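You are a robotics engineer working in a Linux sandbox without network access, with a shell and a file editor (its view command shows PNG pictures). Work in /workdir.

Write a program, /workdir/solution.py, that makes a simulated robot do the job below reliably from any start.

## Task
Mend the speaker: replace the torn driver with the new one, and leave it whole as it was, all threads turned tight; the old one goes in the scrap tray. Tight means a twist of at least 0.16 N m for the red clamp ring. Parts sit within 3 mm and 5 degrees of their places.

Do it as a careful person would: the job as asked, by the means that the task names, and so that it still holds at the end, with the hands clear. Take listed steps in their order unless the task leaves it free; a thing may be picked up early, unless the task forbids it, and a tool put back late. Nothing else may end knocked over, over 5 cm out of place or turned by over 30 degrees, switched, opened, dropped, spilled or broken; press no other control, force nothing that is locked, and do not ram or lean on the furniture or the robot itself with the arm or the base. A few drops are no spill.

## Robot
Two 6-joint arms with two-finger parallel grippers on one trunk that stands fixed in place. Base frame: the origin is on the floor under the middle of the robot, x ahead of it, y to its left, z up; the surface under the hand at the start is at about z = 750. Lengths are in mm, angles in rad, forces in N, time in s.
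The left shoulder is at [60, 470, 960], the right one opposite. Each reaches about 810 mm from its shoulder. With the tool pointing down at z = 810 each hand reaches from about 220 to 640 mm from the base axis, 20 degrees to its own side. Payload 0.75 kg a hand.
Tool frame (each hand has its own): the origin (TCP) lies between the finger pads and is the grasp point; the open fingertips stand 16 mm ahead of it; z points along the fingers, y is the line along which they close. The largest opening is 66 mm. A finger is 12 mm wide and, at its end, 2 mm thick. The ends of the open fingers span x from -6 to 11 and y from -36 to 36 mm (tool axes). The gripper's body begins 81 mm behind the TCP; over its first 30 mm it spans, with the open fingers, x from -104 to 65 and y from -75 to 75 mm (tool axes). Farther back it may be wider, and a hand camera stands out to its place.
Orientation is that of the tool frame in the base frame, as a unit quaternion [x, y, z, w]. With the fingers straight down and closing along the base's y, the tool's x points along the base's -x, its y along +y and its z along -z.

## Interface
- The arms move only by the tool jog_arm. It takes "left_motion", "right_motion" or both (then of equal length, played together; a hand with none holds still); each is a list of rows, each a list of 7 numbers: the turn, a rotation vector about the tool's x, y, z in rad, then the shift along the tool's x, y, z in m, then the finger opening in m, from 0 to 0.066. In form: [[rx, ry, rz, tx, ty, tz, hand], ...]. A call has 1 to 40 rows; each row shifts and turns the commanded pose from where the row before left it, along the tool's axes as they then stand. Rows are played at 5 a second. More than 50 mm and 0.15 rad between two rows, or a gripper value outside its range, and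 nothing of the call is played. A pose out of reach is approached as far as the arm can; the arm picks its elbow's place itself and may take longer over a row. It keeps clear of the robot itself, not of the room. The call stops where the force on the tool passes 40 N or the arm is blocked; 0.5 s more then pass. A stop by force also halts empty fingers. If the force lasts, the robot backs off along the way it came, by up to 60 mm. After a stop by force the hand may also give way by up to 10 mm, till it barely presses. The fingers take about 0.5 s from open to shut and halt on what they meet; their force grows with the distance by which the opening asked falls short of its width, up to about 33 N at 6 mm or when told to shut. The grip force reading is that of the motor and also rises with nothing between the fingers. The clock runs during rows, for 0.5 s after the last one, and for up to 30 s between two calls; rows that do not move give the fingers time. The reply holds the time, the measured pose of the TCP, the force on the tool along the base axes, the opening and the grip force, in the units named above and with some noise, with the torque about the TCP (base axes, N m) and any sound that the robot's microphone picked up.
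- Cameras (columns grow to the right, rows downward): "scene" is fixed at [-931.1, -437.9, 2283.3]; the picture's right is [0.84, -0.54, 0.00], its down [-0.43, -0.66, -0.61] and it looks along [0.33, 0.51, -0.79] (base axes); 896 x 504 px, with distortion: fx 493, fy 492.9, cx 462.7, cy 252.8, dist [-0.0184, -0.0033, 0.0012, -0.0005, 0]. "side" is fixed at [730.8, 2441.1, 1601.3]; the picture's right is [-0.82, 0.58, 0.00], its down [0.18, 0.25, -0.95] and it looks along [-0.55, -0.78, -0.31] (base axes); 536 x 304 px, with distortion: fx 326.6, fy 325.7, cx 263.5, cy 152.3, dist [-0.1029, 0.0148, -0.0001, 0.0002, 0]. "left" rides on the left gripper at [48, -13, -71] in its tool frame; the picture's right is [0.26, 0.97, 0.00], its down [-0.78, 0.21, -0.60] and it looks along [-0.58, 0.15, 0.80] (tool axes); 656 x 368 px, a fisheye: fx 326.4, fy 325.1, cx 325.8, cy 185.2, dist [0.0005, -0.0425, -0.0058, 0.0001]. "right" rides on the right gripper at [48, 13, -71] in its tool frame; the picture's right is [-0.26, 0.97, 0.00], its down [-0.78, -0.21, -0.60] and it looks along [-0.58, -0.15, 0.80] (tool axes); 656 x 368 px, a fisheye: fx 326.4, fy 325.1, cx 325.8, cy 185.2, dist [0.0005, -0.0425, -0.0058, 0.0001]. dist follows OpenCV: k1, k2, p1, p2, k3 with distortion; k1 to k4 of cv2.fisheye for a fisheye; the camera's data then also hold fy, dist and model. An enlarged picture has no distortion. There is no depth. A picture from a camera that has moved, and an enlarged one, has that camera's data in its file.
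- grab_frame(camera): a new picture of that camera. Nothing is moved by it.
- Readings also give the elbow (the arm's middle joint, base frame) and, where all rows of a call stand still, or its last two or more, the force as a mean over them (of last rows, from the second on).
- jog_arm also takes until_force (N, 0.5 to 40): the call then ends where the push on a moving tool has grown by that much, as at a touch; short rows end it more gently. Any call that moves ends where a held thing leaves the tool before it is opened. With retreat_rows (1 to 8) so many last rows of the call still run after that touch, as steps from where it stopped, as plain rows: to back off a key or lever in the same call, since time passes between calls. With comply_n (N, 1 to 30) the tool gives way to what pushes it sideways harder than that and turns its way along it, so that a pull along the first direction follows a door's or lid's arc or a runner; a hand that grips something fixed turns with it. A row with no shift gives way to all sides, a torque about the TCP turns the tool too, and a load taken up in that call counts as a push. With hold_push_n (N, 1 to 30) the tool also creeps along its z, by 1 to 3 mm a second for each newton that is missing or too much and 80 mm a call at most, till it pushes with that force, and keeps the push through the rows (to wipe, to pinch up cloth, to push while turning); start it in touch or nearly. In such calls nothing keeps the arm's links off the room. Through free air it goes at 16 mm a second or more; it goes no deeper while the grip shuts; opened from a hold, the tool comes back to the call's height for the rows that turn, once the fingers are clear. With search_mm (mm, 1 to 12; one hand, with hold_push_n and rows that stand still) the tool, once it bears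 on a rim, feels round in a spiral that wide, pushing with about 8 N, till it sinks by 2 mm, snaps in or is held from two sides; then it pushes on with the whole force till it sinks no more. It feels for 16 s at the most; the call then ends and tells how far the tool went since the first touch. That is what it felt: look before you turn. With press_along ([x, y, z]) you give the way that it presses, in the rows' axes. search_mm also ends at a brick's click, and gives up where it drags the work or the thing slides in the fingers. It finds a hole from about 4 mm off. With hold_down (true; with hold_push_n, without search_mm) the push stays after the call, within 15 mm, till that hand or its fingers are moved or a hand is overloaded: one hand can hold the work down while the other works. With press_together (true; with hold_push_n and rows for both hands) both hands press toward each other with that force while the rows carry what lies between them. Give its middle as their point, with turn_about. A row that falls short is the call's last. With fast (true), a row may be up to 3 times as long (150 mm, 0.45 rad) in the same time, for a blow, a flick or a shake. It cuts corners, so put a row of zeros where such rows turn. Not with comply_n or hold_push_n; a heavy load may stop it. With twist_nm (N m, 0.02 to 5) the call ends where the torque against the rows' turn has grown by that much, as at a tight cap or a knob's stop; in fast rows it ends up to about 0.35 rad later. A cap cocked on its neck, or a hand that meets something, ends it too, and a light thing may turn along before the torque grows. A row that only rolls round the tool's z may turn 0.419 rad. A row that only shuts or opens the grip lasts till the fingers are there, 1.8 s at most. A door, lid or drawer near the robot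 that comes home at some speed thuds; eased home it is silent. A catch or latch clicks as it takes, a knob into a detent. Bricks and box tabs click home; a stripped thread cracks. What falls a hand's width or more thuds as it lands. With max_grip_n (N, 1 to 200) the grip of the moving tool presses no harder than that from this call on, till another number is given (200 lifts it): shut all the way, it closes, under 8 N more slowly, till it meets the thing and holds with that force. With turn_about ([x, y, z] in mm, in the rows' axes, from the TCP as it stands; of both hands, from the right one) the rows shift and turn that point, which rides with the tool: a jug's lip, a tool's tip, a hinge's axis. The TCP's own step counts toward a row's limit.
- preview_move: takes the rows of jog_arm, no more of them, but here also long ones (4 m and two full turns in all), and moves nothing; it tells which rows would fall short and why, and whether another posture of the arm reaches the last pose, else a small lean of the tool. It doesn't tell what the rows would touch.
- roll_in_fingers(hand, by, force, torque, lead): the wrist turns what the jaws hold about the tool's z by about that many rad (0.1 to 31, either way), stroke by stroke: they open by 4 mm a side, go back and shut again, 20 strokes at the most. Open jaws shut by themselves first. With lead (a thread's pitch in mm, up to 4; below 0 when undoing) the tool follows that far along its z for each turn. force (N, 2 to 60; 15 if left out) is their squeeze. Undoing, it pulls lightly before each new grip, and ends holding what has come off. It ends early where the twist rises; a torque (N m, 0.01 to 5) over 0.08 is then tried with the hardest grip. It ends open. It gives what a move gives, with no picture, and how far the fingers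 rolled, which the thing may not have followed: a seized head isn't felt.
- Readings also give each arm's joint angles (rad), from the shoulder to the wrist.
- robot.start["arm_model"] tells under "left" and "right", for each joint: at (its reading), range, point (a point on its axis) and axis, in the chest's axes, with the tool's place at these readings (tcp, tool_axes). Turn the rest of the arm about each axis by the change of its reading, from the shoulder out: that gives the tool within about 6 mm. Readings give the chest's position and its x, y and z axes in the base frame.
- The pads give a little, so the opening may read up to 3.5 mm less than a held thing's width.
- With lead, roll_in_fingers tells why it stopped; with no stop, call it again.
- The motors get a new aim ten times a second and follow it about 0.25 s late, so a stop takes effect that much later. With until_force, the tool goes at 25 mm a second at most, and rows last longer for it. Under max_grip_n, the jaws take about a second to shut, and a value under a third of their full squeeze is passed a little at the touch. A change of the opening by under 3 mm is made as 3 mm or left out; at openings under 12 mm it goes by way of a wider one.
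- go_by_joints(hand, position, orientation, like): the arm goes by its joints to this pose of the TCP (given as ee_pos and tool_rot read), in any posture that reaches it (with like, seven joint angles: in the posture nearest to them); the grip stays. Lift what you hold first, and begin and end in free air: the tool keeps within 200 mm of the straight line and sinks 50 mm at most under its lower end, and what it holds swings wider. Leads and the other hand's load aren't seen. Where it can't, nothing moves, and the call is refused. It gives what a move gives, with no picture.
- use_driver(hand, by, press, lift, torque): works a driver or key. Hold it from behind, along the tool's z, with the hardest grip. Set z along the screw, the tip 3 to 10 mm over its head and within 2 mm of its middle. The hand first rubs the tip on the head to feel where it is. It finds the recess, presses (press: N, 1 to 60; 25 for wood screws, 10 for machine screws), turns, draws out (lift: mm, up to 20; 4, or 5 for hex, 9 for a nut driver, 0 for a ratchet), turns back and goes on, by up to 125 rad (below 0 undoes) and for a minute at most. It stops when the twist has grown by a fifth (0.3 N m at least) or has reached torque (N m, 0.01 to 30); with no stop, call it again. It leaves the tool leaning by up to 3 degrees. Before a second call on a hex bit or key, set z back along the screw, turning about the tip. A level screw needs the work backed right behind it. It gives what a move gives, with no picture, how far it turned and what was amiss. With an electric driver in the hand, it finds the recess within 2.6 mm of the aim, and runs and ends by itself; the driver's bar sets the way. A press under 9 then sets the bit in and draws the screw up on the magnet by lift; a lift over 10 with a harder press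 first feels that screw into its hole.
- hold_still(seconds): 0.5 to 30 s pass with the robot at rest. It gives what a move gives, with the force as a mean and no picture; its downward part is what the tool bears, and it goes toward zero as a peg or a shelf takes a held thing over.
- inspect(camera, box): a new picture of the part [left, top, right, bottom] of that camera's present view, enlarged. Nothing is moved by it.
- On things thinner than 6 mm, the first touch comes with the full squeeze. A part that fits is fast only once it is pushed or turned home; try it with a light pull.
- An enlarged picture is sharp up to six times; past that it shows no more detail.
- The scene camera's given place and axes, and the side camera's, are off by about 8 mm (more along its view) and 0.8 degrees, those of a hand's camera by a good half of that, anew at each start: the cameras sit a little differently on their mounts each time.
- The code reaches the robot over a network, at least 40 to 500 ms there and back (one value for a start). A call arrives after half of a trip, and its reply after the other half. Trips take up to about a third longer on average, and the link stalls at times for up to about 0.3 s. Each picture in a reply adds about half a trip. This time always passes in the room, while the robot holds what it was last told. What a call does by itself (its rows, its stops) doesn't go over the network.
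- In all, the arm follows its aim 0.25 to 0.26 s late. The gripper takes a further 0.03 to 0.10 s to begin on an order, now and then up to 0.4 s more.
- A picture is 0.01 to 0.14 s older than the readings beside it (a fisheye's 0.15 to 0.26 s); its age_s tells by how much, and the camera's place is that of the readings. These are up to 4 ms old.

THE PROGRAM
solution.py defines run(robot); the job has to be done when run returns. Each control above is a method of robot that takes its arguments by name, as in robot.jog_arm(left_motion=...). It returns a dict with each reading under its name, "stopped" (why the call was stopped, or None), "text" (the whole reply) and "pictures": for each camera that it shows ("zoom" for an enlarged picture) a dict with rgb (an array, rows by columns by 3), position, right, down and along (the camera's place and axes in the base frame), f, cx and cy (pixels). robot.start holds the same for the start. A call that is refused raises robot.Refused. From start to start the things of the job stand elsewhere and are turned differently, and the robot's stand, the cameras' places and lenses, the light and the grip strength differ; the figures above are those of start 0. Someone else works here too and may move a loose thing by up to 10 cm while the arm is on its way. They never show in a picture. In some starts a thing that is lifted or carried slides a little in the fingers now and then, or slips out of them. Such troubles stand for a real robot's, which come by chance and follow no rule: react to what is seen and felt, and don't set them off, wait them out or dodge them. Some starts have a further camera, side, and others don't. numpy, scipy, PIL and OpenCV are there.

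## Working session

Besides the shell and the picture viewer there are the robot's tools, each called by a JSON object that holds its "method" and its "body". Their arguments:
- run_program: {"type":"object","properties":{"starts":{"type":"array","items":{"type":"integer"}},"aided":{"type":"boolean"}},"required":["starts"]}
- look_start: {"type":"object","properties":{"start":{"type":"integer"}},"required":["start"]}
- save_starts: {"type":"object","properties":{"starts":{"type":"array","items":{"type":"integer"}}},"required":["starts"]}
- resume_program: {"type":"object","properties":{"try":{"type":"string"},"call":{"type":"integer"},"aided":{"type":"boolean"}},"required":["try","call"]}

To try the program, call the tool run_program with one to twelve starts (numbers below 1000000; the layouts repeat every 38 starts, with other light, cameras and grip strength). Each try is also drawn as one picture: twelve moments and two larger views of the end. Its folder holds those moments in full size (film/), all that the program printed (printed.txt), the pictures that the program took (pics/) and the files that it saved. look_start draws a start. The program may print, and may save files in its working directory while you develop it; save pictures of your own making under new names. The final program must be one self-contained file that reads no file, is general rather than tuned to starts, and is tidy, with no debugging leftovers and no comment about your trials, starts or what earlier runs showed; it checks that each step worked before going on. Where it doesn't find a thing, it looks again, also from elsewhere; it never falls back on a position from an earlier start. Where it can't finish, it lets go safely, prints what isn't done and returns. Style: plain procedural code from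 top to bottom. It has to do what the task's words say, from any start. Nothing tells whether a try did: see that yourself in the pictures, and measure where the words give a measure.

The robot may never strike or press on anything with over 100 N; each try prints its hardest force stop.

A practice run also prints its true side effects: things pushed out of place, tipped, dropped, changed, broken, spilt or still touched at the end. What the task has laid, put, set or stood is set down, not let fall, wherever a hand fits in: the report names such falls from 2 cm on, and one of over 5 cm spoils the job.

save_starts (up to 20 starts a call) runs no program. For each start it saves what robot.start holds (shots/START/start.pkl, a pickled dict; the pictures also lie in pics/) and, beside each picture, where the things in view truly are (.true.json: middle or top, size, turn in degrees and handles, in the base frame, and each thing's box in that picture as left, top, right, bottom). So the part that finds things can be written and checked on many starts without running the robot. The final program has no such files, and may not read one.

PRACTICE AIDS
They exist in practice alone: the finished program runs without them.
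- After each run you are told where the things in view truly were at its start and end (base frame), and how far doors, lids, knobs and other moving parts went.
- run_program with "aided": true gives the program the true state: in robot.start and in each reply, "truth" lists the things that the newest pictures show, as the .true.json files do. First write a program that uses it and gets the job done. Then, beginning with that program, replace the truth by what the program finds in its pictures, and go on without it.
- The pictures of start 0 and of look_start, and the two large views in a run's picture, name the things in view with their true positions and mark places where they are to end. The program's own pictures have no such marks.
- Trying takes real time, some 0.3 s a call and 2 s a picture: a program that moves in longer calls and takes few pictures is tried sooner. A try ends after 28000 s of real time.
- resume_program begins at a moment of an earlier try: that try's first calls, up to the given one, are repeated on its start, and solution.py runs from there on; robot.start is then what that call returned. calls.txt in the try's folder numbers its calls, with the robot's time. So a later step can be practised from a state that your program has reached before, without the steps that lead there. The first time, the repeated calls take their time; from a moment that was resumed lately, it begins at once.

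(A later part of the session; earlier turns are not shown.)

```bash
cd /workdir; cat src/c_vis.py
```

```text
# ---------------------------------------------------------------- pictures

def pixels(picture, X):
    """Pixels of points given in the camera's axes."""
    X = np.atleast_2d(X)
    if picture.get("model") == "fisheye":
        r = np.hypot(X[:, 0], X[:, 1]) + 1e-9
        angle = np.arctan2(r, X[:, 2])
        scale = angle * np.polyval([*picture["dist"][::-1], 1], angle ** 2) / r
    else:
        scale = 1 / np.maximum(X[:, 2], 1e-3)
    return np.c_[picture["cx"] + picture["f"] * X[:, 0] * scale,
                 picture["cy"] + picture.get("fy", picture["f"]) * X[:, 1] * scale]


def sample(image, uv):
    uv = uv.astype(np.float32)
    return cv2.remap(image, uv[..., 0], uv[..., 1], cv2.INTER_LINEAR, borderMode=cv2.BORDER_REPLICATE)


def unseen(picture, uv):
    """Which pixels lie outside the picture or behind the hand."""
    size = np.array(picture["hidden"].shape[::-1])
    outside = ((uv < 2) | (uv > size - 3)).any(-1)
    outside |= np.hypot(uv[..., 0] - picture["cx"], uv[..., 1] - picture["cy"]) > 0.98 * picture["f"]
    return outside | (sample(picture["hidden"], uv) > 0)


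def finger_corners(width, side):
    corners = np.array([[9.1, 0, 16], [-0.95, 0, 16], [9.1, 1.5, 16.25], [-0.95, 1.5, 16.25],
                        [13.65, 2.8, -14], [-11.2, 2.8, -14], [15.05, 15.05, -14], [-9.2, 15.05, -14]])
    return (corners + [0, width / 2, 0]) * [1, side, 1]


def cover(picture, points):
    """Mark what lies behind the hull of these points (camera's axes) as hidden."""
    s = np.linspace(0, 1, 6)[:, None, None, None]
    X = (points[:, None] * s + points[None] * (1 - s)).reshape(-1, 3)
    uv = np.clip(pixels(picture, X[X[:, 2] > 8]), -3000, 3000).astype(np.int32)
    if len(uv) > 2:
        hull = cv2.convexHull(uv)
        cv2.fillConvexPoly(picture["hidden"], hull, 1)
        cv2.polylines(picture["hidden"], [hull], True, 1, 5)


def teal(colours):
    red, green, blue = np.moveaxis(colours, -1, 0)
    return (green > 1.3 * red + 4) & (blue > 1.1 * red + 4)


def reddish(colours, ratio=1.6):
    return colours[..., 0] > ratio * colours[..., 1:].max(-1)


def develop(picture, hand, fingers=True):
    arm = ARM[hand]
    picture = dict(picture, hand=hand, q=arm["q"].copy())
    picture["soft"] = cv2.GaussianBlur(picture["rgb"].astype(np.float32), (0, 0), 0.8)
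    red, green, _ = np.vstack([picture["soft"][teal(picture["soft"])], [128, 255, 255]]).T
    picture.update(mat=np.percentile(green, 70), hue=np.median(red / green))   # the mat's brightness and colour
    picture["hidden"] = np.zeros(picture["rgb"].shape[:2], np.uint8)
    for side in (1, -1) if fingers else ():
        corners = finger_corners(arm["width"], side)
        corners[4:] += 1.3 * (corners[4:] - corners[:4])
        cover(picture, put(inv(arm["mount"]), corners))
    return picture


def eye(picture):
    return true_camera(picture["hand"], picture["q"])


def photo(hand):
    return develop(ROBOT["robot"].grab_frame(camera=hand)["pictures"][hand], hand)


# ---------------------------------------------------------------- fitting outlines
# An outline is a table of edge samples: point, tangent, outward direction, and the
# mix of red, green and blue that grows from inside to outside.

def straight(a, b, outward, colour, step=2.0, trim=1.5):
    a, b = np.array(a, float), np.array(b, float)
    length = np.linalg.norm(b - a)
    trim = min(trim, length / 3)
    s = np.linspace(trim, length - trim, max(2, int(length / step)))[:, None] / length
    return np.hstack([a + (b - a) * s, np.tile([*(b - a) / length, *outward, *colour], (len(s), 1))])


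def circle(radius, colour, count=60):
    angle = np.arange(count) * 2 * np.pi / count
    out = np.c_[np.cos(angle), np.sin(angle), 0 * angle]
    return np.hstack([out * radius, np.cross(UP, out), out, np.tile(colour, (count, 1))])


def rectangle(a, b, colour, trim=2.5):
    return np.vstack([straight([-a, s * b, 0], [a, s * b, 0], [0, s, 0], colour, trim=trim) for s in (1, -1)]
                     + [straight([s * a, -b, 0], [s * a, b, 0], [s, 0, 0], colour, trim=trim) for s in (1, -1)])


def silhouette(corners, viewer, colour, step=2.0, trim=1.5, open_end=()):
    rays = corners - viewer
    ahead = (rays / np.linalg.norm(rays, axis=1)[:, None]).mean(0)
    across = np.linalg.svd(ahead[None])[2][1:]
    ring = ConvexHull(rays @ across.T / (rays @ ahead)[:, None]).vertices
    parts = []
    for i, j in zip(ring, np.roll(ring, -1)):
        if i not in open_end or j not in open_end:
            normal = np.cross(rays[i], rays[j])
            normal *= -np.sign(normal @ ahead) / np.linalg.norm(normal)
            parts.append(straight(corners[i], corners[j], normal, colour, step, trim))
    return np.vstack(parts)


def project(picture, T, outline):
    """For each sample: its pixel, and the picture's directions along the edge and outward."""
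    uv = pixels(picture, put(T, outline[:, :3]))
    along = pixels(picture, put(T, outline[:, :3] + 0.05 * outline[:, 3:6])) - uv
    along /= np.linalg.norm(along, axis=1)[:, None] + 1e-12
    normal = np.c_[along[:, 1], -along[:, 0]]
    outward = pixels(picture, put(T, outline[:, :3] + 0.05 * outline[:, 6:9])) - uv
    return uv, along, normal * np.where((outward * normal).sum(1) < 0, -1, 1)[:, None]


def find_edges(picture, T, outline, reach, least):
    """For each sample: the strongest edge across it within reach (mm), its normal, whether found, whether in view."""
    X = put(T, outline[:, :3])
    uv, along, normal = project(picture, T, outline)
    half = int(np.ceil(max(2.5, reach * picture["f"] / np.median(np.linalg.norm(X, axis=1))))) + 2
    steps = np.arange(-half, half + 1)
    spots = uv[:, None] + steps[None, :, None] * normal[:, None]
    colours = sum(sample(picture["soft"], spots + k * along[:, None]) for k in range(-2, 3)) / 5
    on_white = (colours[:, -1, :2] > picture["mat"] * np.array([1.3, 1.15])).all(1)
    slope = np.gradient((colours * np.where(on_white[:, None], [0, 1, 0], outline[:, 9:12])[:, None]).sum(2), axis=1)
    blind = unseen(picture, spots)
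    k = np.argmax((np.where(blind, 0, slope) * (1 - 0.5 * (steps / half) ** 2))[:, 1:-1], 1) + 1
    i = np.arange(len(k))
    a, b, c = slope[i, k - 1], slope[i, k], slope[i, k + 1]
    in_view = ~blind[:, half] & (X[:, 2] > 5)
    found = in_view & (b >= least) & (b >= a) & (b >= c) & ~blind[i, k]
    offset = steps[k] + 0.5 * (a - c) / np.minimum(a - 2 * b + c, -1e-6)
    return uv + offset[:, None] * normal, normal, found, in_view


def fit(picture, guess, shape, reaches, doubt, least=2.0, prior=None):
    """Fit a shape (a function of the viewer's place that gives its outline); poses are in the camera's axes."""
    T, prior = guess, guess if prior is None else prior
    hold = np.asarray(doubt, float) ** -2
    for reach in reaches:
        outline = shape(inv(T)[:3, 3])
        edges, normal, found, in_view = find_edges(picture, T, outline, reach, least)
        if found.sum() < 12:
            return {"pose": T, "match": 0.0, "shown": 0.0, "outline": outline}
        points, edges, normal = outline[found, :3], edges[found], normal[found]
        per_mm = picture["f"] / np.median(np.linalg.norm(put(T, points), axis=1))
        for share in (0.5, 0.35, 0.25, 0.2, 0.15, 0.15):
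            r, *moved = [((pixels(picture, put(T @ nudge(d), points)) - edges) * normal).sum(1)
                         for d in np.vstack([np.zeros(6), 1e-4 * np.eye(6)])]
            J = (np.array(moved) - r).T / 1e-4
            width = max(0.5, share * reach * per_mm)
            weight = (1 + (r / width) ** 2) ** -2 / (2 * width) ** 2
            firmness = J.T @ (J * weight[:, None])
            T = T @ nudge(-np.linalg.solve(firmness + np.diag(hold),
                                           J.T @ (weight * r) + hold * gap_between(prior, T)))
    close = np.abs(r) < max(1.0, 0.35 * per_mm)
    return {"pose": T, "match": close.sum() / in_view.sum(), "shown": in_view.mean(),
            "firmness": firmness, "outline": outline}


def find_mount(picture):
    """Find the camera's true place on the hand from the fingers' outlines."""
    hand = picture["hand"]

    def fingers(viewer):
        return np.vstack([silhouette(finger_corners(ARM[hand]["width"], side), viewer, (0.33, 0.33, 0.33),
                                     0.7, 0.7, (4, 5, 6, 7)) for side in (1, -1)])

    given = inv(MOUNT[hand])
    fits = [fit(picture, given @ shift(x, y, 0), fingers, (6, 4, 2, 1, 0.5), [5] * 3 + [0.006] * 3, prior=given)
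            for x in (0, -6, 6) for y in (0, -6, 6)]
    best = max(fits, key=lambda f: f["match"])
    if best["match"] > 0.6:
        ARM[hand]["mount"] = inv(best["pose"])
    return best["match"]


# ---------------------------------------------------------------- calibration
# A hand's fault holds six joint offsets, six sags and what is left of its camera's misplacement.

FAULT_SIZE = np.array([0.02, 0.02, 0.02, 0.06, 0.03, 0.06, 1e-5, 0.01, 0.01, 0.01, 0.01, 1e-5,
                       0.3, 0.3, 0.3, 0.004, 0.004, 0.004])
SIGHT_NOISE = np.array([0.25, 0.25, 0.3, 0.002, 0.002, 0.002])


def spot_pose(spot):
    return upright(spot[0], spot[1], MAT + HEIGHT["speaker"], spot[2])


def add_sighting(picture, result, spot):
    """Note a sighting of the closed speaker, which stands at spot (x, y, yaw)."""
    spread = np.linalg.inv(result["firmness"] * 4 + np.diag([1e-4] * 3 + [1e-2] * 3)) + np.diag(SIGHT_NOISE ** 2)
    ROBOT["sightings"].append({"hand": picture["hand"], "q": picture["q"], "pose": result["pose"], "spot": spot,
                               "weight": np.linalg.cholesky(np.linalg.inv(spread)).T})


def adjust():
    """Fit both arms' faults and the speaker's spots to all sightings."""
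    spots = {id(sight["spot"]): sight["spot"] for sight in ROBOT["sightings"]}
    hold = np.r_[FAULT_SIZE, FAULT_SIZE, np.tile([1e3, 1e3, 10], len(spots))] ** -2
    for rounds in range(7):
        normal, pull = np.diag(hold), np.zeros(len(hold))
        pull[:36] = hold[:36] * np.r_[ARM["left"]["fault"], ARM["right"]["fault"]]
        for sight in ROBOT["sightings"]:
            r, J = sight_error(sight)
            first = 36 + 3 * list(spots).index(id(sight["spot"]))
            columns = np.r_[18 * HANDS.index(sight["hand"]) + np.arange(18), first + np.arange(3)]
            trust = 1 if rounds < 3 else 1 / (1 + r @ r / 30)
            normal[np.ix_(columns, columns)] += trust * J.T @ J
            pull[columns] += trust * J.T @ r
        step = -np.linalg.solve(normal, pull)
        for k, hand in enumerate(HANDS):
            ARM[hand]["fault"] = ARM[hand]["fault"] + step[18 * k:18 * k + 18]
        for k, spot in enumerate(spots.values()):
            spot += step[36 + 3 * k:39 + 3 * k]


def sight_error(sight):
    """A sighting's weighted error, and how the hand's fault and the thing's place change it."""
    hand, q = sight["hand"], sight["q"]
    T, J = true_tool(hand, q)
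    camera, thing = true_camera(hand, q), spot_pose(sight["spot"])
    R, view = thing[:3, :3], camera[:3, :3]
    joints = np.vstack([J[:3] + np.cross(J[3:].T, thing[:3, 3] - T[:3, 3]).T, J[3:]])
    mount = np.block([[view, np.cross(view.T, thing[:3, 3] - camera[:3, 3]).T], [np.zeros((3, 3)), view]])
    moves = np.hstack([-joints, -joints * J[2] / 500, -mount, np.eye(6)[:, [0, 1, 5]]])
    moves = np.vstack([R.T @ moves[:3], R.T @ moves[3:]])
    return sight["weight"] @ gap_between(camera @ sight["pose"], thing), sight["weight"] @ moves
```

```bash
cd /workdir; cat src/d_find.py
```

```text
# ---------------------------------------------------------------- the things

HALF = {"speaker": (60, 30), "housing": (60, 30), "grille": (60, 30), "tray": (50, 40),
        "ring": (23, 23), "old driver": (18, 18), "new driver": (18, 18)}
HEIGHT = {"speaker": 56, "housing": 30, "grille": 26, "tray": 22, "ring": 18.5, "old driver": 24, "new driver": 24}
WIDTH = {"speaker": 59.5, "housing": 59.5, "grille": 59, "ring": 44, "old driver": 34.5, "new driver": 34.5}  # as gripped
ROUND = ("ring", "old driver", "new driver")
BOSS = -22.0                             # the threaded boss lies this far along the housing
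SEAT = {"new driver": ("housing", shift(BOSS, 0, 19)),  # what takes a part, and where the part's top lies from its top
        "ring": ("housing", shift(BOSS, 0, 21.5)),
        "grille": ("housing", shift(0, 0, 26)),
        "old driver": ("tray", shift(0, 0, 6))}
AREA = (250, 650, -460, 360)             # the part of the table that is searched: x from, to, y from, to


def seat_of(name):
    host, seat = SEAT[name]
    return PLACE[host] @ seat


def middle_of(name, T):
    return upright(*put(T, [0, 0, -HEIGHT[name] / 2]), yaw_of(T))


def held(hand):
    """The pose of what a hand holds."""
    return where(hand) @ ARM[hand]["grasp"]


def outline(name, viewer):
    """The edges of a thing's top face as they show from a viewer's place."""
    if name == "ring":
        return np.vstack([circle(22.8, (-1, 1, 0)), circle(15.8, (1, -1, 0))])
    if name in ROUND:
        near = np.linalg.norm(viewer) < 215
        return np.vstack([circle(17.95 if near else 12.5, (-1, 0, 0)), circle(15.9, (0.33, 0.33, 0.33))])
    if name == "tray":
        return rectangle(50, 40, (-1, 0, 0), trim=8)
    edges = rectangle(60, 30, (-1, 0, 0))
    if name == "housing":
        facing = ((viewer - edges[:, :3]) * edges[:, 6:9]).sum(1) > 0
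        edges[:, 9:] = np.where(facing[:, None], (-0.7, -0.3, 0), (-1, 1, 0))
        rays = (viewer - edges[:, :3]) / max(viewer[2], 30)
        passes = [np.hypot(*(edges[:, :2] + z * rays[:, :2] - [BOSS, 0]).T) for z in (10, 22)]
        edges = edges[np.minimum(*passes) > 24]
    return edges


def side_outline(name, viewer):
    """The edges of a round part as they show from any side: a driver's flange and magnet, or the ring's wall."""
    colour = (-1, 1, 0) if name == "ring" else (-1, 0.7, 0)
    drums = ((22.9, 0, -18.5),) if name == "ring" else ((18, 0, -9.5), (12.2, -9.5, -24))
    parts = [outline(name, viewer)[60:]] if viewer[2] > 0.22 * np.linalg.norm(viewer) else []
    for radius, top, foot in drums:
        edges = []
        for z, cap in ((top, 1), (foot, -1)):
            rim = circle(radius, colour, int(3 * radius))
            rim[:, 2] = z
            rim = rim[(((viewer - rim[:, :3]) * rim[:, 6:9]).sum(1) > 0) != (cap * (viewer[2] - z) > 0)]
            rim[:, 8] = cap
            edges.append(rim)
        for side in (1, -1):
            angle = np.arctan2(viewer[1], viewer[0]) + side * np.arccos(min(1, radius / np.hypot(*viewer[:2])))
            out = np.array([np.cos(angle), np.sin(angle), 0])
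            edges.append(straight(radius * out + top * UP, radius * out + foot * UP, out, colour, 1.5))
        edges = np.vstack(edges)
        steps = np.linspace(-40, 40, 41)[:, None, None] / np.linalg.norm(viewer)
        x, y, z = (edges[:, :3] + steps * (viewer - edges[:, :3])).T
        overlaps = [(np.hypot(x, y) < other + 1) & (z < high + 1) & (z > low - 1) for other, high, low in drums if other != radius]
        parts.append(edges[~overlaps[0].any(1)] if overlaps else edges)
    return np.vstack(parts)


def corners(name):
    """Points round a thing's top and foot."""
    a, b = HALF[name]
    rim = circle(a, UP, 16)[:, :3] if name in ROUND else rectangle(a, b, UP, trim=0)[::4, :3]
    rim = rim if name in ROUND else np.vstack([rim, [[x, y, 0] for x in (a, -a) for y in (b, -b)]])
    return np.vstack([rim, rim - HEIGHT[name] * UP])


def colours_at(picture, pose, points):
    """The colours at those of a thing's points that show."""
    uv = pixels(picture, put(pose, points))[None]
    return sample(picture["soft"], uv)[~unseen(picture, uv)]


def tint(picture, pose, edges):
    """The median colour along an outline."""
    colours = colours_at(picture, pose, edges[:, :3])
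    return np.median(colours, axis=0) + 1 if len(colours) else np.ones(3)


def right_colour(picture, name, pose):
    if name == "ring":
        return reddish(tint(picture, pose, circle(19.3, UP)))
    if name in ROUND:
        cone, surround, rim = [tint(picture, pose @ shift(0, 0, z), circle(r, UP)) for r, z in ((9, -2), (14.5, 0), (17, 0))]
        yellow = cone[2] / cone[0] < 0.5 * rim[2] / rim[0]
        return cone[0] > 1.2 * surround[0] and yellow == (name == "new driver")
    if name == "tray":
        red, green, blue = tint(picture, pose, circle(22, UP))
        return red > 1.5 * green
    red, green, blue = tint(picture, pose, rectangle(58, 28, UP))
    darkest, brightest = (0.0, 0.75) if name == "housing" else (0.55, 1.6)
    return 0.7 * green < red < 1.5 * green and darkest < green / picture["mat"] < brightest


def wrong_way_round(picture, pose):
    """Whether the plain end of the housing shows where its boss should be."""
    plain = tint(picture, pose, rectangle(58, 28, UP))
    disc = np.vstack([circle(radius, UP, 24)[:, :3] for radius in (11, 13.5, 16, 18.5)])
    ends = [colours_at(picture, pose, disc + [x, 0, 0]) for x in (-24, 24)]
    boss, port = [np.minimum(np.abs(end - plain).max(1) / plain.max(), 0.5).sum() / max(len(end), 1) for end in ends]
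    return port > boss


def genuine(picture, name, pose):
    """Whether a box's top is even and the mat shows round it, unlike the leaflet and its pictures."""
    if name in ROUND:
        return True
    a, b = HALF[name]
    around = rectangle(a + 25, b + 25, UP)[:, :3] - HEIGHT[name] * UP
    patch = np.vstack([circle(radius, UP, 17)[:, :3] for radius in (3, 5.5, 8)])
    patches = [colours_at(picture, pose, patch + [x, y, 0]) for x in (-42, -14, 14, 42) for y in (-14, 14)]
    greys = [colours[:, 1].mean() for colours in patches if len(colours) > 40] or [1]
    even = name in ("housing", "tray") or min(greys) > 0.55 * max(*greys, 0.9 * picture["mat"])
    return even and teal(colours_at(picture, pose, around)).sum() > 0.2 * len(around)


def plan_view(picture, z):
    """A grid of points at this height over the table, and their pixels."""
    grid = np.mgrid[AREA[0]:AREA[1]:2, AREA[2]:AREA[3]:2, z:z + 1][..., 0].transpose(1, 2, 0)
    return grid, pixels(picture, put(inv(eye(picture)), grid.reshape(-1, 3))).reshape(*grid.shape[:2], 2)


def peaks(score, grid, guess, within):
    """The cells at which a score peaks near a guess, the best first."""
    near = guess is None or np.linalg.norm(grid[..., :2] - guess[:2, 3], axis=2) < within
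    cells = np.argwhere((score == cv2.dilate(score, np.ones((5, 5)))) & (score > 0.15) & near)
    return sorted(map(tuple, cells), key=lambda cell: -score[cell])


def proposals(picture, name, z, guess, within):
    """The likeliest poses of a thing whose top lies at this height."""
    grid, uv = plan_view(picture, z)
    dx, dy = np.gradient(sample(picture["soft"], uv), axis=(0, 1))
    blur = 0.6 if name in ROUND else 1.2
    cos, sin, total = [cv2.GaussianBlur(a.sum(2), (0, 0), blur) for a in (dx * dx - dy * dy, 2 * dx * dy, dx * dx + dy * dy)]
    weight = (~unseen(picture, uv) / (total + 20)).astype(np.float32)
    edges = outline(name, 1000 * UP)
    yaws = [0.0] if name in ROUND else np.arange(-np.pi, 0, np.pi / 45)
    scores = []
    for yaw in yaws:
        cells = tuple(np.round(put(upright(0, 0, 0, yaw), edges[:, :3])[:, :2] / 2 + 35).astype(int).T)
        angle = 2 * (np.arctan2(edges[:, 7], edges[:, 6]) + yaw)
        score = 0
        for field, values in ((cos, np.cos(angle)), (sin, np.sin(angle))):
            kernel = np.zeros((71, 71), np.float32)
            np.add.at(kernel, cells, values / len(edges))
            score = score + cv2.filter2D(field * weight, -1, kernel, borderType=cv2.BORDER_CONSTANT)
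        scores.append(score)
    turn = np.argmax(scores, axis=0)
    return [upright(*grid[cell], yaws[turn[cell]]) for cell in peaks(np.max(scores, axis=0), grid, guess, within)[:8]]


def match(picture, name, guess, doubt):
    """Fit a thing near a guessed pose. The result's "place" is its pose in the base frame."""
    camera, best = eye(picture), None
    doubt = [*doubt[:5], 1e-4 if name in ROUND else doubt[5]]
    for reaches in ((1.5, 1, 0.8), (3, 2, 1.2, 0.8)) if name in ROUND else ((2, 1.5, 1, 0.7), (7, 4, 2, 1, 0.7)):
        result = fit(picture, inv(camera) @ guess, lambda viewer: outline(name, viewer), reaches, doubt,
                     1.5 if name == "housing" else 2.5)
        result["place"] = camera @ result["pose"]
        if result["shown"] < (0.45 if name in ROUND or result["match"] < 0.7 else 0.2) or not right_colour(picture, name, result["pose"]):
            result["match"] = 0.0
        best = result if best is None or result["match"] > best["match"] + 0.03 else best
        if best["match"] > 0.93:
            break
    return best


def calibrated(hand):
    return sum(sight["hand"] == hand for sight in ROBOT["sightings"]) >= 3


def taken_by_twin(name, T):
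    """Whether the like of a thing is known to be at this pose."""
    return any(other != name and HALF[other] == HALF[name] and distance(middle_of(other, place), middle_of(name, T)) < 1.4 * HALF[name][1]
               and abs(place[2, 3] - T[2, 3]) < 15 + 15 * lies(T) for other, place in PLACE.items())


def suits(picture, name, colours):
    """Which colours can be those of a round part: red for the ring, less teal than the mat for a driver."""
    if name == "ring":
        return reddish(colours)
    return (colours[..., 0] > (picture["hue"] + 0.13) * colours[..., 1]) & ~reddish(colours)


def odd_places(picture, name, guess, within):
    """Groups of neighbouring places at which something else than the mat shows, down on it or up on another thing."""
    heights = cv2.resize(relief(name), None, fx=2, fy=2, interpolation=cv2.INTER_NEAREST)
    around = cv2.dilate(np.uint8(heights == 0), np.ones((25, 25))) > 0
    for floor, likely in ((0, around & (heights < 12)), (32, cv2.dilate(heights, np.ones((7, 7))) > 20)):
        grid, uv = plan_view(picture, MAT + floor + 15)
        likely &= cv2.blur(np.float32(suits(picture, name, sample(picture["soft"], uv))), (9, 9)) > 0.4
        likely &= ~unseen(picture, uv) & (np.linalg.norm(grid - eye(picture)[:3, 3], axis=2) < 400)
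        places = grid[likely & (guess is None or np.linalg.norm(grid[..., :2] - guess[:2, 3], axis=2) < within)]
        for tile in np.unique(places // 50, axis=0):
            yield places[(places // 50 == tile).all(1)]


def stances(picture, name, places):
    """The likeliest poses of a round part that lies in any way at one of these places."""
    view, middle, scored = inv(eye(picture)), places.mean(0), []
    slides = (pixels(picture, put(view, places)) - pixels(picture, put(view, middle)))[:, None]
    across = 1.8 * picture["f"] / np.linalg.norm(put(view, middle))
    for heading, tilt in [*product(np.arange(18) * np.pi / 9, (0.35, 0.75, 1.17, 1.5)), (0, np.pi)]:
        T = view @ on_side(middle, heading, tilt) @ shift(0, 0, 10)
        edges = side_outline(name, inv(T)[:3, 3])[::3]
        uv, _, normal = project(picture, T, edges)
        inside, outside = [sample(picture["soft"], uv + slides + side * across * normal) for side in (-1, 1)]
        scores = np.tanh(((outside - inside) * edges[:, 9:]).sum(2) / (0.1 * picture["mat"])).mean(1)
        scored.append((scores.max(), on_side(places[scores.argmax()], heading, tilt) @ shift(0, 0, 10)))
    return [T for score, T in sorted(scored, key=lambda pair: -pair[0])[:8] if score > 0.35]


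def detect_fallen(picture, name, guess, within):
    """Find a round part however it has come to lie."""
    def tried(start):
        result = fit(picture, inv(camera) @ start, lambda viewer: side_outline(name, viewer), (3.5, 2, 1.3, 1),
                     [8, 8, 8, 0.3, 0.3, 1e-4], 1.5)
        T = camera @ result["pose"]
        result["place"] = on_side(T[:3, 3], axis_heading(T), tilt_of(T))
        body = colours_at(picture, result["pose"], corners(name) * ([0.85, 0.85, 0.8] if name == "ring" else [0.6, 0.6, 0.7]))
        least = 0.85 if tilt_of(T) > 2.6 else 0.6 if guess is not None and distance(guess, T) < 10 else 0.7
        sure = result["match"] > least and result["shown"] > 0.7
        rests = -12 < put(T, corners(name))[:, 2].min() - MAT < 45
        return [result] if sure and rests and suits(picture, name, body).mean() > 0.6 and not taken_by_twin(name, T) else []

    camera = eye(picture)
    results = [] if guess is None else tried(guess)
    if not results or results[0]["match"] < 0.85:
        for places in odd_places(picture, name, guess, within):
            results += [result for start in stances(picture, name, places) for result in tried(start)]
    return max(results, key=lambda r: (r["match"] - 0.5) * r["shown"] * len(r["outline"]) ** 0.3, default=None)


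def detect(picture, name, guess=None, within=np.inf):
    """Find a standing thing in a picture, within some distance of a guess."""
    rough = not calibrated(picture["hand"])
    doubt = [20, 20, 20, 0.1, 0.1, 0.1] if rough else [10, 10, 4, 0.008, 0.008, 0.1]
    if picture.get("partly"):
        doubt[2:5] = 0.1, 0.002, 0.002
    if name in ROBOT["fallen"]:
        doubt[2:5] = 10, 0.15, 0.15
    heights = [MAT + HEIGHT[name]]
    for z in [] if guess is None else [guess[2, 3]] + [heights[0] + up for up in (16, 32, 48) if name in ROBOT["fallen"]]:
        heights += [z] if np.abs(z - np.array(heights)).min() > 8 else []

    def tried(start):
        result = match(picture, name, start, doubt)
        place = result["place"]
        off = abs(place[2, 3] - start[2, 3]) > (40 if rough else 12) or tilt_of(place) > 0.2 + 2 * doubt[3] * (not rough)
        if guess is not None and distance(guess, place) < 25:
            sure = result["match"] > 0.5 if start is guess else result["match"] > 0.65 and result["shown"] > 0.45
        else:
            sure = result["match"] > (0.8 if name in ROUND else 0.85) and result["shown"] > 0.65
            sure = sure and genuine(picture, name, result["pose"])
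        return [result] if sure and not off and not taken_by_twin(name, place) else []

    results = [] if guess is None or lies(guess) else tried(guess)
    if not results or results[0]["match"] < 0.85:
        results += [result for z in heights for start in proposals(picture, name, z, guess, within) for result in tried(start)]
    best = max(results, key=lambda r: r["match"] * r["shown"] ** 0.3, default=None)
    if best and guess is not None:
        turn = wrap(yaw_of(guess) - yaw_of(best["place"]))
        if name == "housing" and abs(np.sin(turn)) > 0.5:
            turn = np.pi * wrong_way_round(picture, best["pose"])
        elif name not in ROUND:
            turn = np.pi * (abs(turn) > np.pi / 2)
        best["pose"], best["place"] = [best[key] @ upright(0, 0, 0, turn) for key in ("pose", "place")]
    if name in ROBOT["fallen"] and name in ROUND and not (best and best["match"] > 0.85 and not lies(best["place"])):
        best = detect_fallen(picture, name, guess, within) or best
    if best and not (name in ROBOT["fallen"] and lies(best["place"])):
        best["place"] = level(best["place"])
    return best


def lies_on(name, host):
    """Whether a thing lies on or in another."""
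    x, y, _ = np.abs(gap_between(PLACE[host], PLACE[name])[:3])
    return name != host and x < HALF[host][0] and y < HALF[host][1] and PLACE[name][2, 3] > PLACE[host][2, 3]


def note(name, T):
    """Note a thing's place; what lies on it goes with it."""
    for rider in [rider for rider in PLACE if name in PLACE and lies_on(rider, name) and name in ("housing", "tray")]:
        PLACE[rider] = T @ inv(PLACE[name]) @ PLACE[rider]
    PLACE[name] = T


def has_moved(name, before):
    x_axis, _, z_axis, position = np.linalg.norm(PLACE[name] - before, axis=0)
    return position > 15 or (z_axis > 0.3 if name in ROUND else x_axis > 0.15)


def see(hand, name, picture=None, within=20):
    """Take a picture from where the hand is and note a standing thing's place. Tells how well it showed."""
    picture = picture or photo(hand)
    arm = ARM[hand]
    if arm["holds"]:
        picture = dict(picture, hidden=picture["hidden"].copy(), partly=True)
        cover(picture, put(inv(arm["mount"]) @ arm["grasp"], corners(arm["holds"])))
    result = detect(picture, name, PLACE[name], within)
    if result:
        note(name, result["place"])
    return result["match"] if result else 0.0


def see_held(hand, picture=None):
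    """Measure how the held thing sits in the fingers. Tells whether it showed."""
    arm = ARM[hand]
    picture = picture or photo(hand)
    best, score = None, 0.55
    for dx, dz, tilt in [(0, 0, 0)] + [(x, z, t) for t in (0, -0.2, 0.2) for z in (0, 4) for x in (0, -4, 4)]:
        start = where(hand) @ shift(dx, 0, dz + 14) @ frame(rot([0, tilt, 0])) @ shift(0, 0, -14) @ arm["grasp"]
        result = match(picture, arm["holds"], start, [6, 6, 6, 0.02, 0.02, 0.02])
        grasp = inv(where(hand)) @ result["place"]
        merit = result["match"] - 0.015 * np.linalg.norm(grasp[:3, 3] - arm["grasp"][:3, 3])
        if merit > score and abs(grasp[1, 3]) < 1.4:
            best, score = grasp, merit
        if score > 0.82:
            break
    if best is not None:
        arm["grasp"] = best
    return best is not None


def viewpoint(hand, name, heading, lean=0.0, away=None):
    """A pose from which the hand's camera has a thing in plain view, leaning as far as the reach asks."""
    away = away or (175 if name in ROUND else 200)
    radial = bearing(hand, PLACE[name])
    for extra in np.arange(0, 0.9, 0.1):
        T = tool((0, 0, 0), heading + np.clip(2 * extra - 0.4, 0, 0.8) * wrap(radial - heading), min(lean + extra, 0.6))
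        camera = PLACE[name][:3, 3] - (away + 150 * extra) * T[:3, :3] @ [-0.46, 0.11 * SIDE[hand], 0.88]
        T[:3, 3] = camera - T[:3, :3] @ MOUNT[hand][:3, 3]
        if easy(hand, aloft(T)):
            return aloft(T)
    return None


def look_at(hand, name, heading=None):
    """Go and look at a thing. Tells whether it showed."""
    T = viewpoint(hand, name, bearing(hand, PLACE[name]) if heading is None else heading)
    if T is None:
        return False
    park(OTHER[hand])
    travel(hand, T)
    return see(hand, name, None, 130)


# Overview poses for the left hand (x, y, z, heading, lean); the right hand's are mirrored.
OVERVIEWS = [(295, 200, 1050, -0.3, 0), (365, 180, 1040, -0.3, 0), (435, 190, 1020, -0.3, 0),
             (330, 100, 960, -0.3, 0.1), (400, 300, 950, -1.2, 0.2), (300, 280, 950, 0, 0),
             (440, 130, 940, -0.6, 0), (460, 300, 940, 0, 0), (380, 240, 940, 0.3, 0)]


def overviews(count=len(OVERVIEWS)):
    """Pictures of the mat from one pose after the other."""
    for first in range(0, count, 3):
        for hand in HANDS:
            if not ARM[hand]["holds"]:
                park(OTHER[hand])
                for x, y, z, heading, lean in OVERVIEWS[first:first + 3]:
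                    travel(hand, tool((x, SIDE[hand] * y, z), SIDE[hand] * heading, lean))
                    yield photo(hand)


def locate(name, pictures=()):
    """Find a thing anywhere on the mat: in these pictures, else in new ones."""
    def sightings(pictures):
        results = [(picture, detect(picture, name, PLACE.get(name))) for picture in pictures]
        return [(calibrated(picture["hand"]), result["match"] ** 4 * result["shown"] / np.linalg.norm(result["pose"][:3, 3]),
                 result["match"], eye(picture)[:3, 3], result["place"]) for picture, result in results if result]

    found = sightings(pictures)
    for picture in () if found else overviews():
        found += sightings([picture])
        if found and found[-1][2] > 0.8:
            break
    if not found and name in ROBOT["fallen"]:
        raise RuntimeError("the %s is nowhere to be seen" % name)
    if not found:
        ROBOT["fallen"].add(name)
        return locate(name)
    exact, _, _, camera, place = max(found, key=lambda sighting: sighting[:2])
    if lies(place):
        return note(name, place)
    top = MAT + HEIGHT[name]
    if exact and place[2, 3] > top + 13:
        top = place[2, 3]
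    x, y, _ = camera + (place[:3, 3] - camera) * ((top - camera[2]) / (place[2, 3] - camera[2]) if exact else 1)
    note(name, upright(x, y, top, yaw_of(place)))


def look_for(name):
    """Find a thing that may have moved: from several sides of its last place, else anywhere."""
    def shows():
        near, far = sorted(HANDS, key=lambda hand: stretch(hand, PLACE[name]))
        return any(look_at(hand, name, bearing(hand, PLACE[name]) + turn)
                   for hand, turn in ((near, 0), (near, 1.1), (near, -1.1), (far, 0)))

    if not shows():
        locate(name)
        shows()


def look_round(hand):
    """Look at the closed speaker from several sides to learn an arm's faults. Gives the pictures."""
    pictures, spot = [], None
    views = [(0, 0.1, 240), (0.9, 0.1, 200), (-0.9, 0.1, 200), (0, 0.35, 190), (-0.4, -0.1, 170), (0.4, 0.2, 260),
             (-0.5, 0.3, 230), (0.5, 0, 180)]
    park(OTHER[hand])
    for turn, lean, away in views:
        T = viewpoint(hand, "speaker", bearing(hand, PLACE["speaker"]) + turn, lean, away)
        if T is None:
            continue
        travel(hand, T)
        picture = photo(hand)
        result = detect(picture, "speaker", PLACE["speaker"], 130)
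        if result is None or result["match"] < 0.8 or result["shown"] < 0.6:
            continue
        if spot is None or distance(result["place"], spot_pose(spot)) > 8 + 12 / len(pictures):
            spot = np.r_[result["place"][:2, 3], yaw_of(result["place"])]
        add_sighting(picture, result, spot)
        adjust()
        PLACE["speaker"] = spot_pose(spot)
        pictures.append(picture)
        if sum(sight["spot"] is spot for sight in ROBOT["sightings"]) == 5:
            break
    return pictures


def calibrate():
    """Calibrate both arms, and one against the other, on the closed speaker. Gives the pictures."""
    pictures, spots = [], {}
    for hand in sorted(HANDS, key=lambda hand: stretch(hand, PLACE["speaker"])):
        new = look_round(hand)
        pictures += new
        spots.update({hand: ROBOT["sightings"][-1]["spot"]} if new else {})
    if not any(map(calibrated, HANDS)) or not spots:
        raise Mishap("the cameras cannot make out the speaker")
    hand, first, last = next(iter(spots)), *[list(spots.values())[k] for k in (0, -1)]
    PLACE["speaker"] = spot_pose(first)
    if has_moved("speaker", spot_pose(last)):   # either the arms are that far apart, or the speaker was moved meanwhile
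        if not look_at(hand, "speaker") or distance(PLACE["speaker"], spot_pose(first)) > 8:
            locate("speaker")
            raise Mishap("the speaker has moved")
    for sight in ROBOT["sightings"]:
        sight["spot"] = last if sight["spot"] is first else sight["spot"]
    adjust()
    PLACE["speaker"] = spot_pose(last)
    return pictures


def survey():
    """Calibrate the arms, find the things and map the bare mat."""
    for hand in HANDS:
        find_mount(develop(ROBOT["lens"][hand], hand, fingers=False))
    pictures = list(overviews(3))
    locate("speaker", pictures)
    pictures += calibrate()
    ROBOT["home"] = PLACE["speaker"]
    locate("new driver", pictures[:6])
    locate("tray", pictures[:6])
    map_mat(pictures)
```

```bash
cd /workdir; cat src/e_plan.py
```

```text
# ---------------------------------------------------------------- planning

CELLS = np.mgrid[AREA[0]:AREA[1]:4, AREA[2]:AREA[3]:4, MAT:MAT + 1][..., 0].transpose(1, 2, 0)
LEANS = (0.0, 0.3, 0.6)
DEPTH = {"speaker": 35, "housing": 10, "grille": 13, "ring": 11, "old driver": 6.5, "new driver": 6.5}  # of the fingertips
ALONG = {"speaker": (0, -14, 14), "housing": (0, -14, 14), "grille": (0, -20, 20, -36, 36)}  # where a box may be taken
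OPENING = {"speaker": 66, "housing": 66, "grille": 66, "ring": 60, "old driver": 54, "new driver": 54}


def footprint(name, T, margin):
    """The map's cells under a thing."""
    x, y = np.abs(put(inv(middle_of(name, T)), CELLS)[..., :2]).transpose(2, 0, 1)
    a, b = HALF[name]
    return np.hypot(x, y) < a + margin if name in ROUND else np.hypot(np.maximum(x - a, 0), np.maximum(y - b, 0)) < margin


def map_mat(pictures):
    """Note where the teal mat is bare of its pink holder and all else. What a known thing hides is taken to be bare."""
    seen, green, pink = np.zeros((3, *CELLS.shape[:2]))
    for picture in pictures:
        picture = dict(picture, hidden=picture["hidden"].copy())
        for name, T in PLACE.items():
            cover(picture, put(inv(eye(picture)) @ T, corners(name) * [1 + 4 / HALF[name][0], 1 + 4 / HALF[name][1], 1]))
        uv = pixels(picture, put(inv(eye(picture)), CELLS.reshape(-1, 3))).reshape(*CELLS.shape[:2], 2)
        colours, shows = sample(picture["soft"], uv), ~unseen(picture, uv) * (1 if calibrated(picture["hand"]) else 0.1)
        seen += shows
        green += shows * teal(colours)
        pink += shows * reddish(colours, 1.15)
    surely = cv2.morphologyEx(np.uint8(green > 0.6 * seen), cv2.MORPH_OPEN, np.ones((7, 7)))
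    _, patches, sizes, _ = cv2.connectedComponentsWithStats(surely)
    mat = np.argwhere(sizes[patches, cv2.CC_STAT_AREA] * surely > 600)[:, ::-1].astype(np.int32)
    within = cv2.fillConvexPoly(np.zeros_like(surely), cv2.convexHull(mat), 1)
    bare = cv2.morphologyEx(within * (green >= 0.25 * seen), cv2.MORPH_CLOSE, np.ones((3, 3))) > 0
    ROBOT["bare"] = bare & (cv2.morphologyEx(np.uint8(pink > 0.25 * seen), cv2.MORPH_CLOSE, np.ones((7, 7))) == 0)


def relief(*ignored):
    """How high things stand above the mat, cell by cell; what is not bare mat counts as a low obstacle."""
    heights = np.where(ROBOT["bare"], 0.0, 9.0)
    shapes = [(name, T) for name, T in PLACE.items() if name not in ignored]
    shapes += [("ring", T @ shift(BOSS, 0, 10)) for name, T in shapes if name == "housing"]   # the bare boss
    for name, T in shapes:
        heights = np.maximum(heights, footprint(name, T, 2) * (put(T, corners(name))[:, 2].max() - MAT))
    return cv2.dilate(heights, np.ones((3, 3)))


def cell_of(points):
    return np.clip(np.round((points[..., :2] - CELLS[0, 0, :2]) / 4).astype(int), 0, np.array(CELLS.shape[:2]) - 1)


def height_under(heights, points):
    cells = cell_of(points)
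    return heights[cells[..., 0], cells[..., 1]]


def hand_points(opening):
    """Points on the parts of the hand that come lowest, in the tool's axes."""
    half, points = opening / 2, []
    for a, b in (((-3, half, 16), (-12, half + 3, -14)), ((10, half, 16), (14, half + 3, -14)),
                 ((-3, half + 3, 16), (-33, half + 35, -55)), ((10, half + 3, 16), (28, half + 35, -55)),
                 ((55, 0, -74), (55, 24, -74)), ((65, 0, -88), (65, 24, -88)), ((25, 0, -81), (25, 75, -81)),
                 ((-92, 0, -93), (-92, 21, -93)), ((-112, 0, -104), (-112, 21, -104))):
        points += list(np.linspace(a, b, 8))
    return np.vstack([points, np.multiply(points, [1, -1, 1])])


def workable(hand, T, opening, heights):
    """Whether the hand can come down to this pose from above without meeting anything."""
    if not (easy(hand, T) and easy(hand, aloft(T))):
        return False
    points = put(T, hand_points(opening))
    return (points[:, 2] > MAT + height_under(heights, points) + 2).all()


def grasp_pose(name, T, turn, lean, along=0.0, depth=None):
    """The tool's pose that has the fingertips at the sides of a thing; turn is from its long axis."""
    tips = put(T, [along, 0, -(depth or DEPTH[name])])
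    return tool(tips, yaw_of(T) + turn, lean) @ shift(0 if name == "ring" else -3, 0, -16)


def turns(hand, name, T):
    """The ways round in which a hand may take a thing, the handiest first."""
    ahead = bearing(hand, T) - yaw_of(T)
    if name in ROUND:
        return [ahead + extra for extra in (0, 0.4, -0.4, 0.8, -0.8, 1.2, -1.2)]
    return sorted((turn for turn in (0, np.pi) if abs(wrap(turn - ahead)) < 2.4), key=lambda turn: abs(wrap(turn - ahead)))


def on_mat(name, T):
    return T[2, 3] < MAT + HEIGHT[name] + 3.5


def ways_to_take(hand, name, T, lean, along, heights):
    """The turns at which a hand can take or leave a thing at this pose; a seat has room round it."""
    return [turn for turn in turns(hand, name, T)
            if workable(hand, grasp_pose(name, T, turn, lean, along), OPENING[name], heights * on_mat(name, T))]


def direct_leg(name, source, target, leans, heights, alongs=(0,)):
    """How one hand brings a thing from source to target: (hand, (turn, lean, along), target), or None."""
    hands = sorted(HANDS, key=lambda hand: stretch(hand, tool(target[:3, 3], 0)))
    for along, lean, hand in product(alongs, leans, hands):
        ends = ways_to_take(hand, name, target, lean, along, heights)
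        for turn in ways_to_take(hand, name, source, lean, along, heights) if ends else ():
            if name in ROUND:
                return hand, (turn, lean, along), target @ upright(0, 0, 0, ends[0] - turn)
            if turn in ends:
                return hand, (turn, lean, along), target
    return None


def scatter(T):
    """Where a thing may come to stand that is set down at this pose."""
    return (shift(x, y, 0) @ T @ upright(0, 0, 0, turn) for x, y, turn in ((4, 4, 0.04), (4, -4, -0.04), (-3, 0, 0)))


def leans_for(name):
    return LEANS if on_mat(name, PLACE[name]) else LEANS[:1]


def can_take(name):
    return bool(direct_leg(name, PLACE[name], PLACE[name], leans_for(name), relief(name), ALONG.get(name, (0,))))


def next_leg(name, target, leans):
    """The first leg of a thing's way to a target and whether it is the last, or None; else it ends on the bare mat."""
    if not can_take(name):
        return None
    source, heights, alongs, first_leans = PLACE[name], relief(name), ALONG.get(name, (0,)), leans_for(name)
    leg = direct_leg(name, source, target, [lean for lean in leans if lean in first_leans], heights, alongs[:3])
    if leg:
        return leg, True
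    fallback = None
    for spot in free_spots(name, between(source, target, 0.5)):
        leg = direct_leg(name, spot, target, leans, heights) and direct_leg(name, source, spot, first_leans, heights, alongs)
        if leg and all(direct_leg(name, T, target, leans, heights) for T in scatter(spot)):
            return leg, False
        fallback = fallback or leg
    return fallback and (fallback, False)


def free_spots(name, near, lanes=()):
    """Poses at which a thing can stand on bare mat: first the near ones that are roomy and off these lanes."""
    free = np.uint8(relief(name) == 0)
    for other in ROBOT["fallen"] & set(PLACE) - {name}:
        free[footprint(other, PLACE[other], 30)] = 0
    quiet = free.copy()
    for lane in lanes:
        cv2.line(quiet, *[cell_of(T[:3, 3])[::-1].tolist() for T in lane], 0, 10)
    rooms = [4 * cv2.distanceTransform(area, cv2.DIST_L2, 5) for area in (free, quiet)]
    middles = CELLS[:80:3, ::3].reshape(-1, 3)
    a, b = HALF[name]
    core = corners(name) * [1 - 8 / a, 1 - 8 / b, 0]
    core = np.vstack([core, core / 2])
    spots = []
    for swivel in [0] if name in ROUND else np.arange(-1.2, 1.21, 0.15):
        yaw = yaw_of(near) + swivel
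        margin, berth = [height_under(room, middles[:, None] + put(upright(0, 0, 0, yaw), core)).min(1) - 8 for room in rooms]
        cost = np.linalg.norm(middles[:, :2] - near[:2, 3], axis=1) + 70 * abs(swivel)
        cost += 6 * np.maximum(0, 25 - margin) + 4 * np.maximum(0, 45 - berth)
        spots += [(c, x, y, yaw) for c, (x, y, _) in zip(cost[margin > 6], middles[margin > 6])]
    for _, x, y, yaw in sorted(spots):
        yield upright(x, y, MAT + HEIGHT[name], yaw)


def worker_for(speaker, spare=0):
    """The hand that best reaches the boss and the middle of a speaker from straight above, or None."""
    def strain(hand):
        return max(stretch(hand, tool((*put(speaker, [x, 0, 0])[:2], TRAVEL), 0)) for x in (0, BOSS))

    hand = min(HANDS, key=strain)
    return hand if strain(hand) < REACH - spare else None


def pull_poses(speaker, puller):
    """Both hands lean apart along the speaker: one on the grille, the other below it on the housing."""
    end = SIDE[puller] * np.sign(speaker[1, 0])
    turn = np.pi * (end > 0)
    return {puller: grasp_pose("speaker", speaker, turn, 0.8, 2 * end, 12),
            OTHER[puller]: grasp_pose("speaker", speaker, turn + np.pi, 0.85, -12 * end, 40)}


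def puller_for(speaker, heights, spare=0):
    """The hand that pulls the grille off a speaker at this pose, or None if the job cannot be done there."""
    worker = worker_for(speaker, spare + 10)
    for puller in (worker, OTHER[worker]) if worker else ():
        if all(workable(hand, T, 66, heights) and stretch(hand, T) < REACH - spare
               for hand, T in pull_poses(speaker, puller).items()):
            return puller
    return None


def work_spot(name):
    """The nearest pose at which a thing is in comfortable reach; the speaker, of both hands."""
    heights = relief(name)
    for spare in (45, 25, 0):
        for spot in free_spots(name, PLACE[name]):
            if all(worker_for(T, spare + 10) and (name != "speaker" or puller_for(T, heights, spare)) for T in scatter(spot)):
                return spot
    raise RuntimeError("there is no room on the mat for the %s" % name)


def drivers_ways():
    """The poses that each driver has yet to pass: where it is, where it is handed from arm to arm, and its seat."""
    ways = []
    for name, leans in (("old driver", LEANS), ("new driver", LEANS[:1])):
        if name in PLACE and SEAT[name][0] in PLACE:
            leg, last = next_leg(name, seat_of(name), leans) or (None, True)
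            ways.append([PLACE[name], *([] if last else [leg[2]]), seat_of(name)])
    return ways


def spot_aside(hand):
    """Where the hand can leave what it holds: if possible out of the way, and one leg from the housing."""
    name, grasp, heights = ARM[hand]["holds"], ARM[hand]["grasp"], relief()
    ways, best, least = drivers_ways(), ARM[hand]["source"], np.inf
    relays = [T for way in ways for T in way[1:-1]]
    for spot in free_spots(name, held(hand), [lane for way in ways for lane in zip(way, way[1:])]):
        flaws = 2 * any((np.abs(gap_between(spot, T)[:2]) < np.add(HALF[name], 45)).all() for T in relays)
        if flaws < least and workable(hand, spot @ inv(grasp), OPENING[name], heights):
            flaws += name in SEAT and not all(direct_leg(name, T, seat_of(name), LEANS[:1], heights) for T in scatter(spot))
            if flaws < least:
                best, least = spot, flaws
            if least == 0:
                break
    return best


def askew_grasp(name, heading, lean, beyond):
    """The tool's pose nearest to this heading and lean that closes across a round part, however that lies."""
    T = tool(put(PLACE[name], [0, 0, -4.7]), heading, lean)
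    hinge = np.cross(PLACE[name][:3, 2], T[:3, 1])
    skew = np.arcsin(PLACE[name][:3, 2] @ T[:3, 1])
    return frame(rot(skew * hinge / (np.linalg.norm(hinge) + 1e-9)) @ T[:3, :3], T[:3, 3]) @ shift(-4, 0, beyond - 16), skew


def way_to_stand(name, opening, beyond, heights):
    """How to take a fallen round part and stand it up: (hand, opening, grasp's figures, the tool's last pose), or None."""
    ways = []
    for heading, lean in product(axis_heading(PLACE[name]) + np.arange(24) * np.pi / 12, (0, -0.25, 0.35, 0.65)):
        T, skew = askew_grasp(name, heading, lean, beyond)
        x, _, z = PLACE[name][:3, 2] @ T[:3, :3]
        last_lean = np.clip(np.arctan2(-x, -z), -0.55, 0.95)
        cost = 2 * abs(np.arctan2(-x, -z) - last_lean) + abs(skew) + 0.3 * abs(lean) + 0.3 * abs(last_lean)
        ways += [(cost + stretch(hand, T) / 1000, hand, (heading, lean, beyond), last_lean)
                 for hand in HANDS if abs(skew) < 0.5 and workable(hand, T, opening, heights)]
    spots = list(free_spots(name, PLACE[name]))[:300]
    for _, hand, figures, last_lean in sorted(ways):
        body = put(inv(askew_grasp(name, *figures)[0]) @ PLACE[name], corners(name))
        for spot, swivel in product(spots, (0, 0.7, -0.7, 1.4, -1.4, 2.1, -2.1)):
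            T = tool((*spot[:2, 3], 0), bearing(hand, spot) + swivel, last_lean)
            T = raised(T, MAT - put(T, body)[:, 2].min())
            if workable(hand, T, OPENING[name], heights):
                return hand, opening, figures, T
    return None


def room_for(name):
    """The nearest loose neighbour of a thing that can be moved away, and where to; or None."""
    for margin, (other, T) in product((8, 16, 28), PLACE.items()):
        loose = other not in (name, "tray") and on_mat(other, T) and not lies(T) and not lies_on(name, other)
        if loose and (footprint(name, PLACE[name], margin) & footprint(other, T, 1)).any():
            spot = work_spot(other)
            if next_leg(other, spot, LEANS):
                return other, spot
    return None
```

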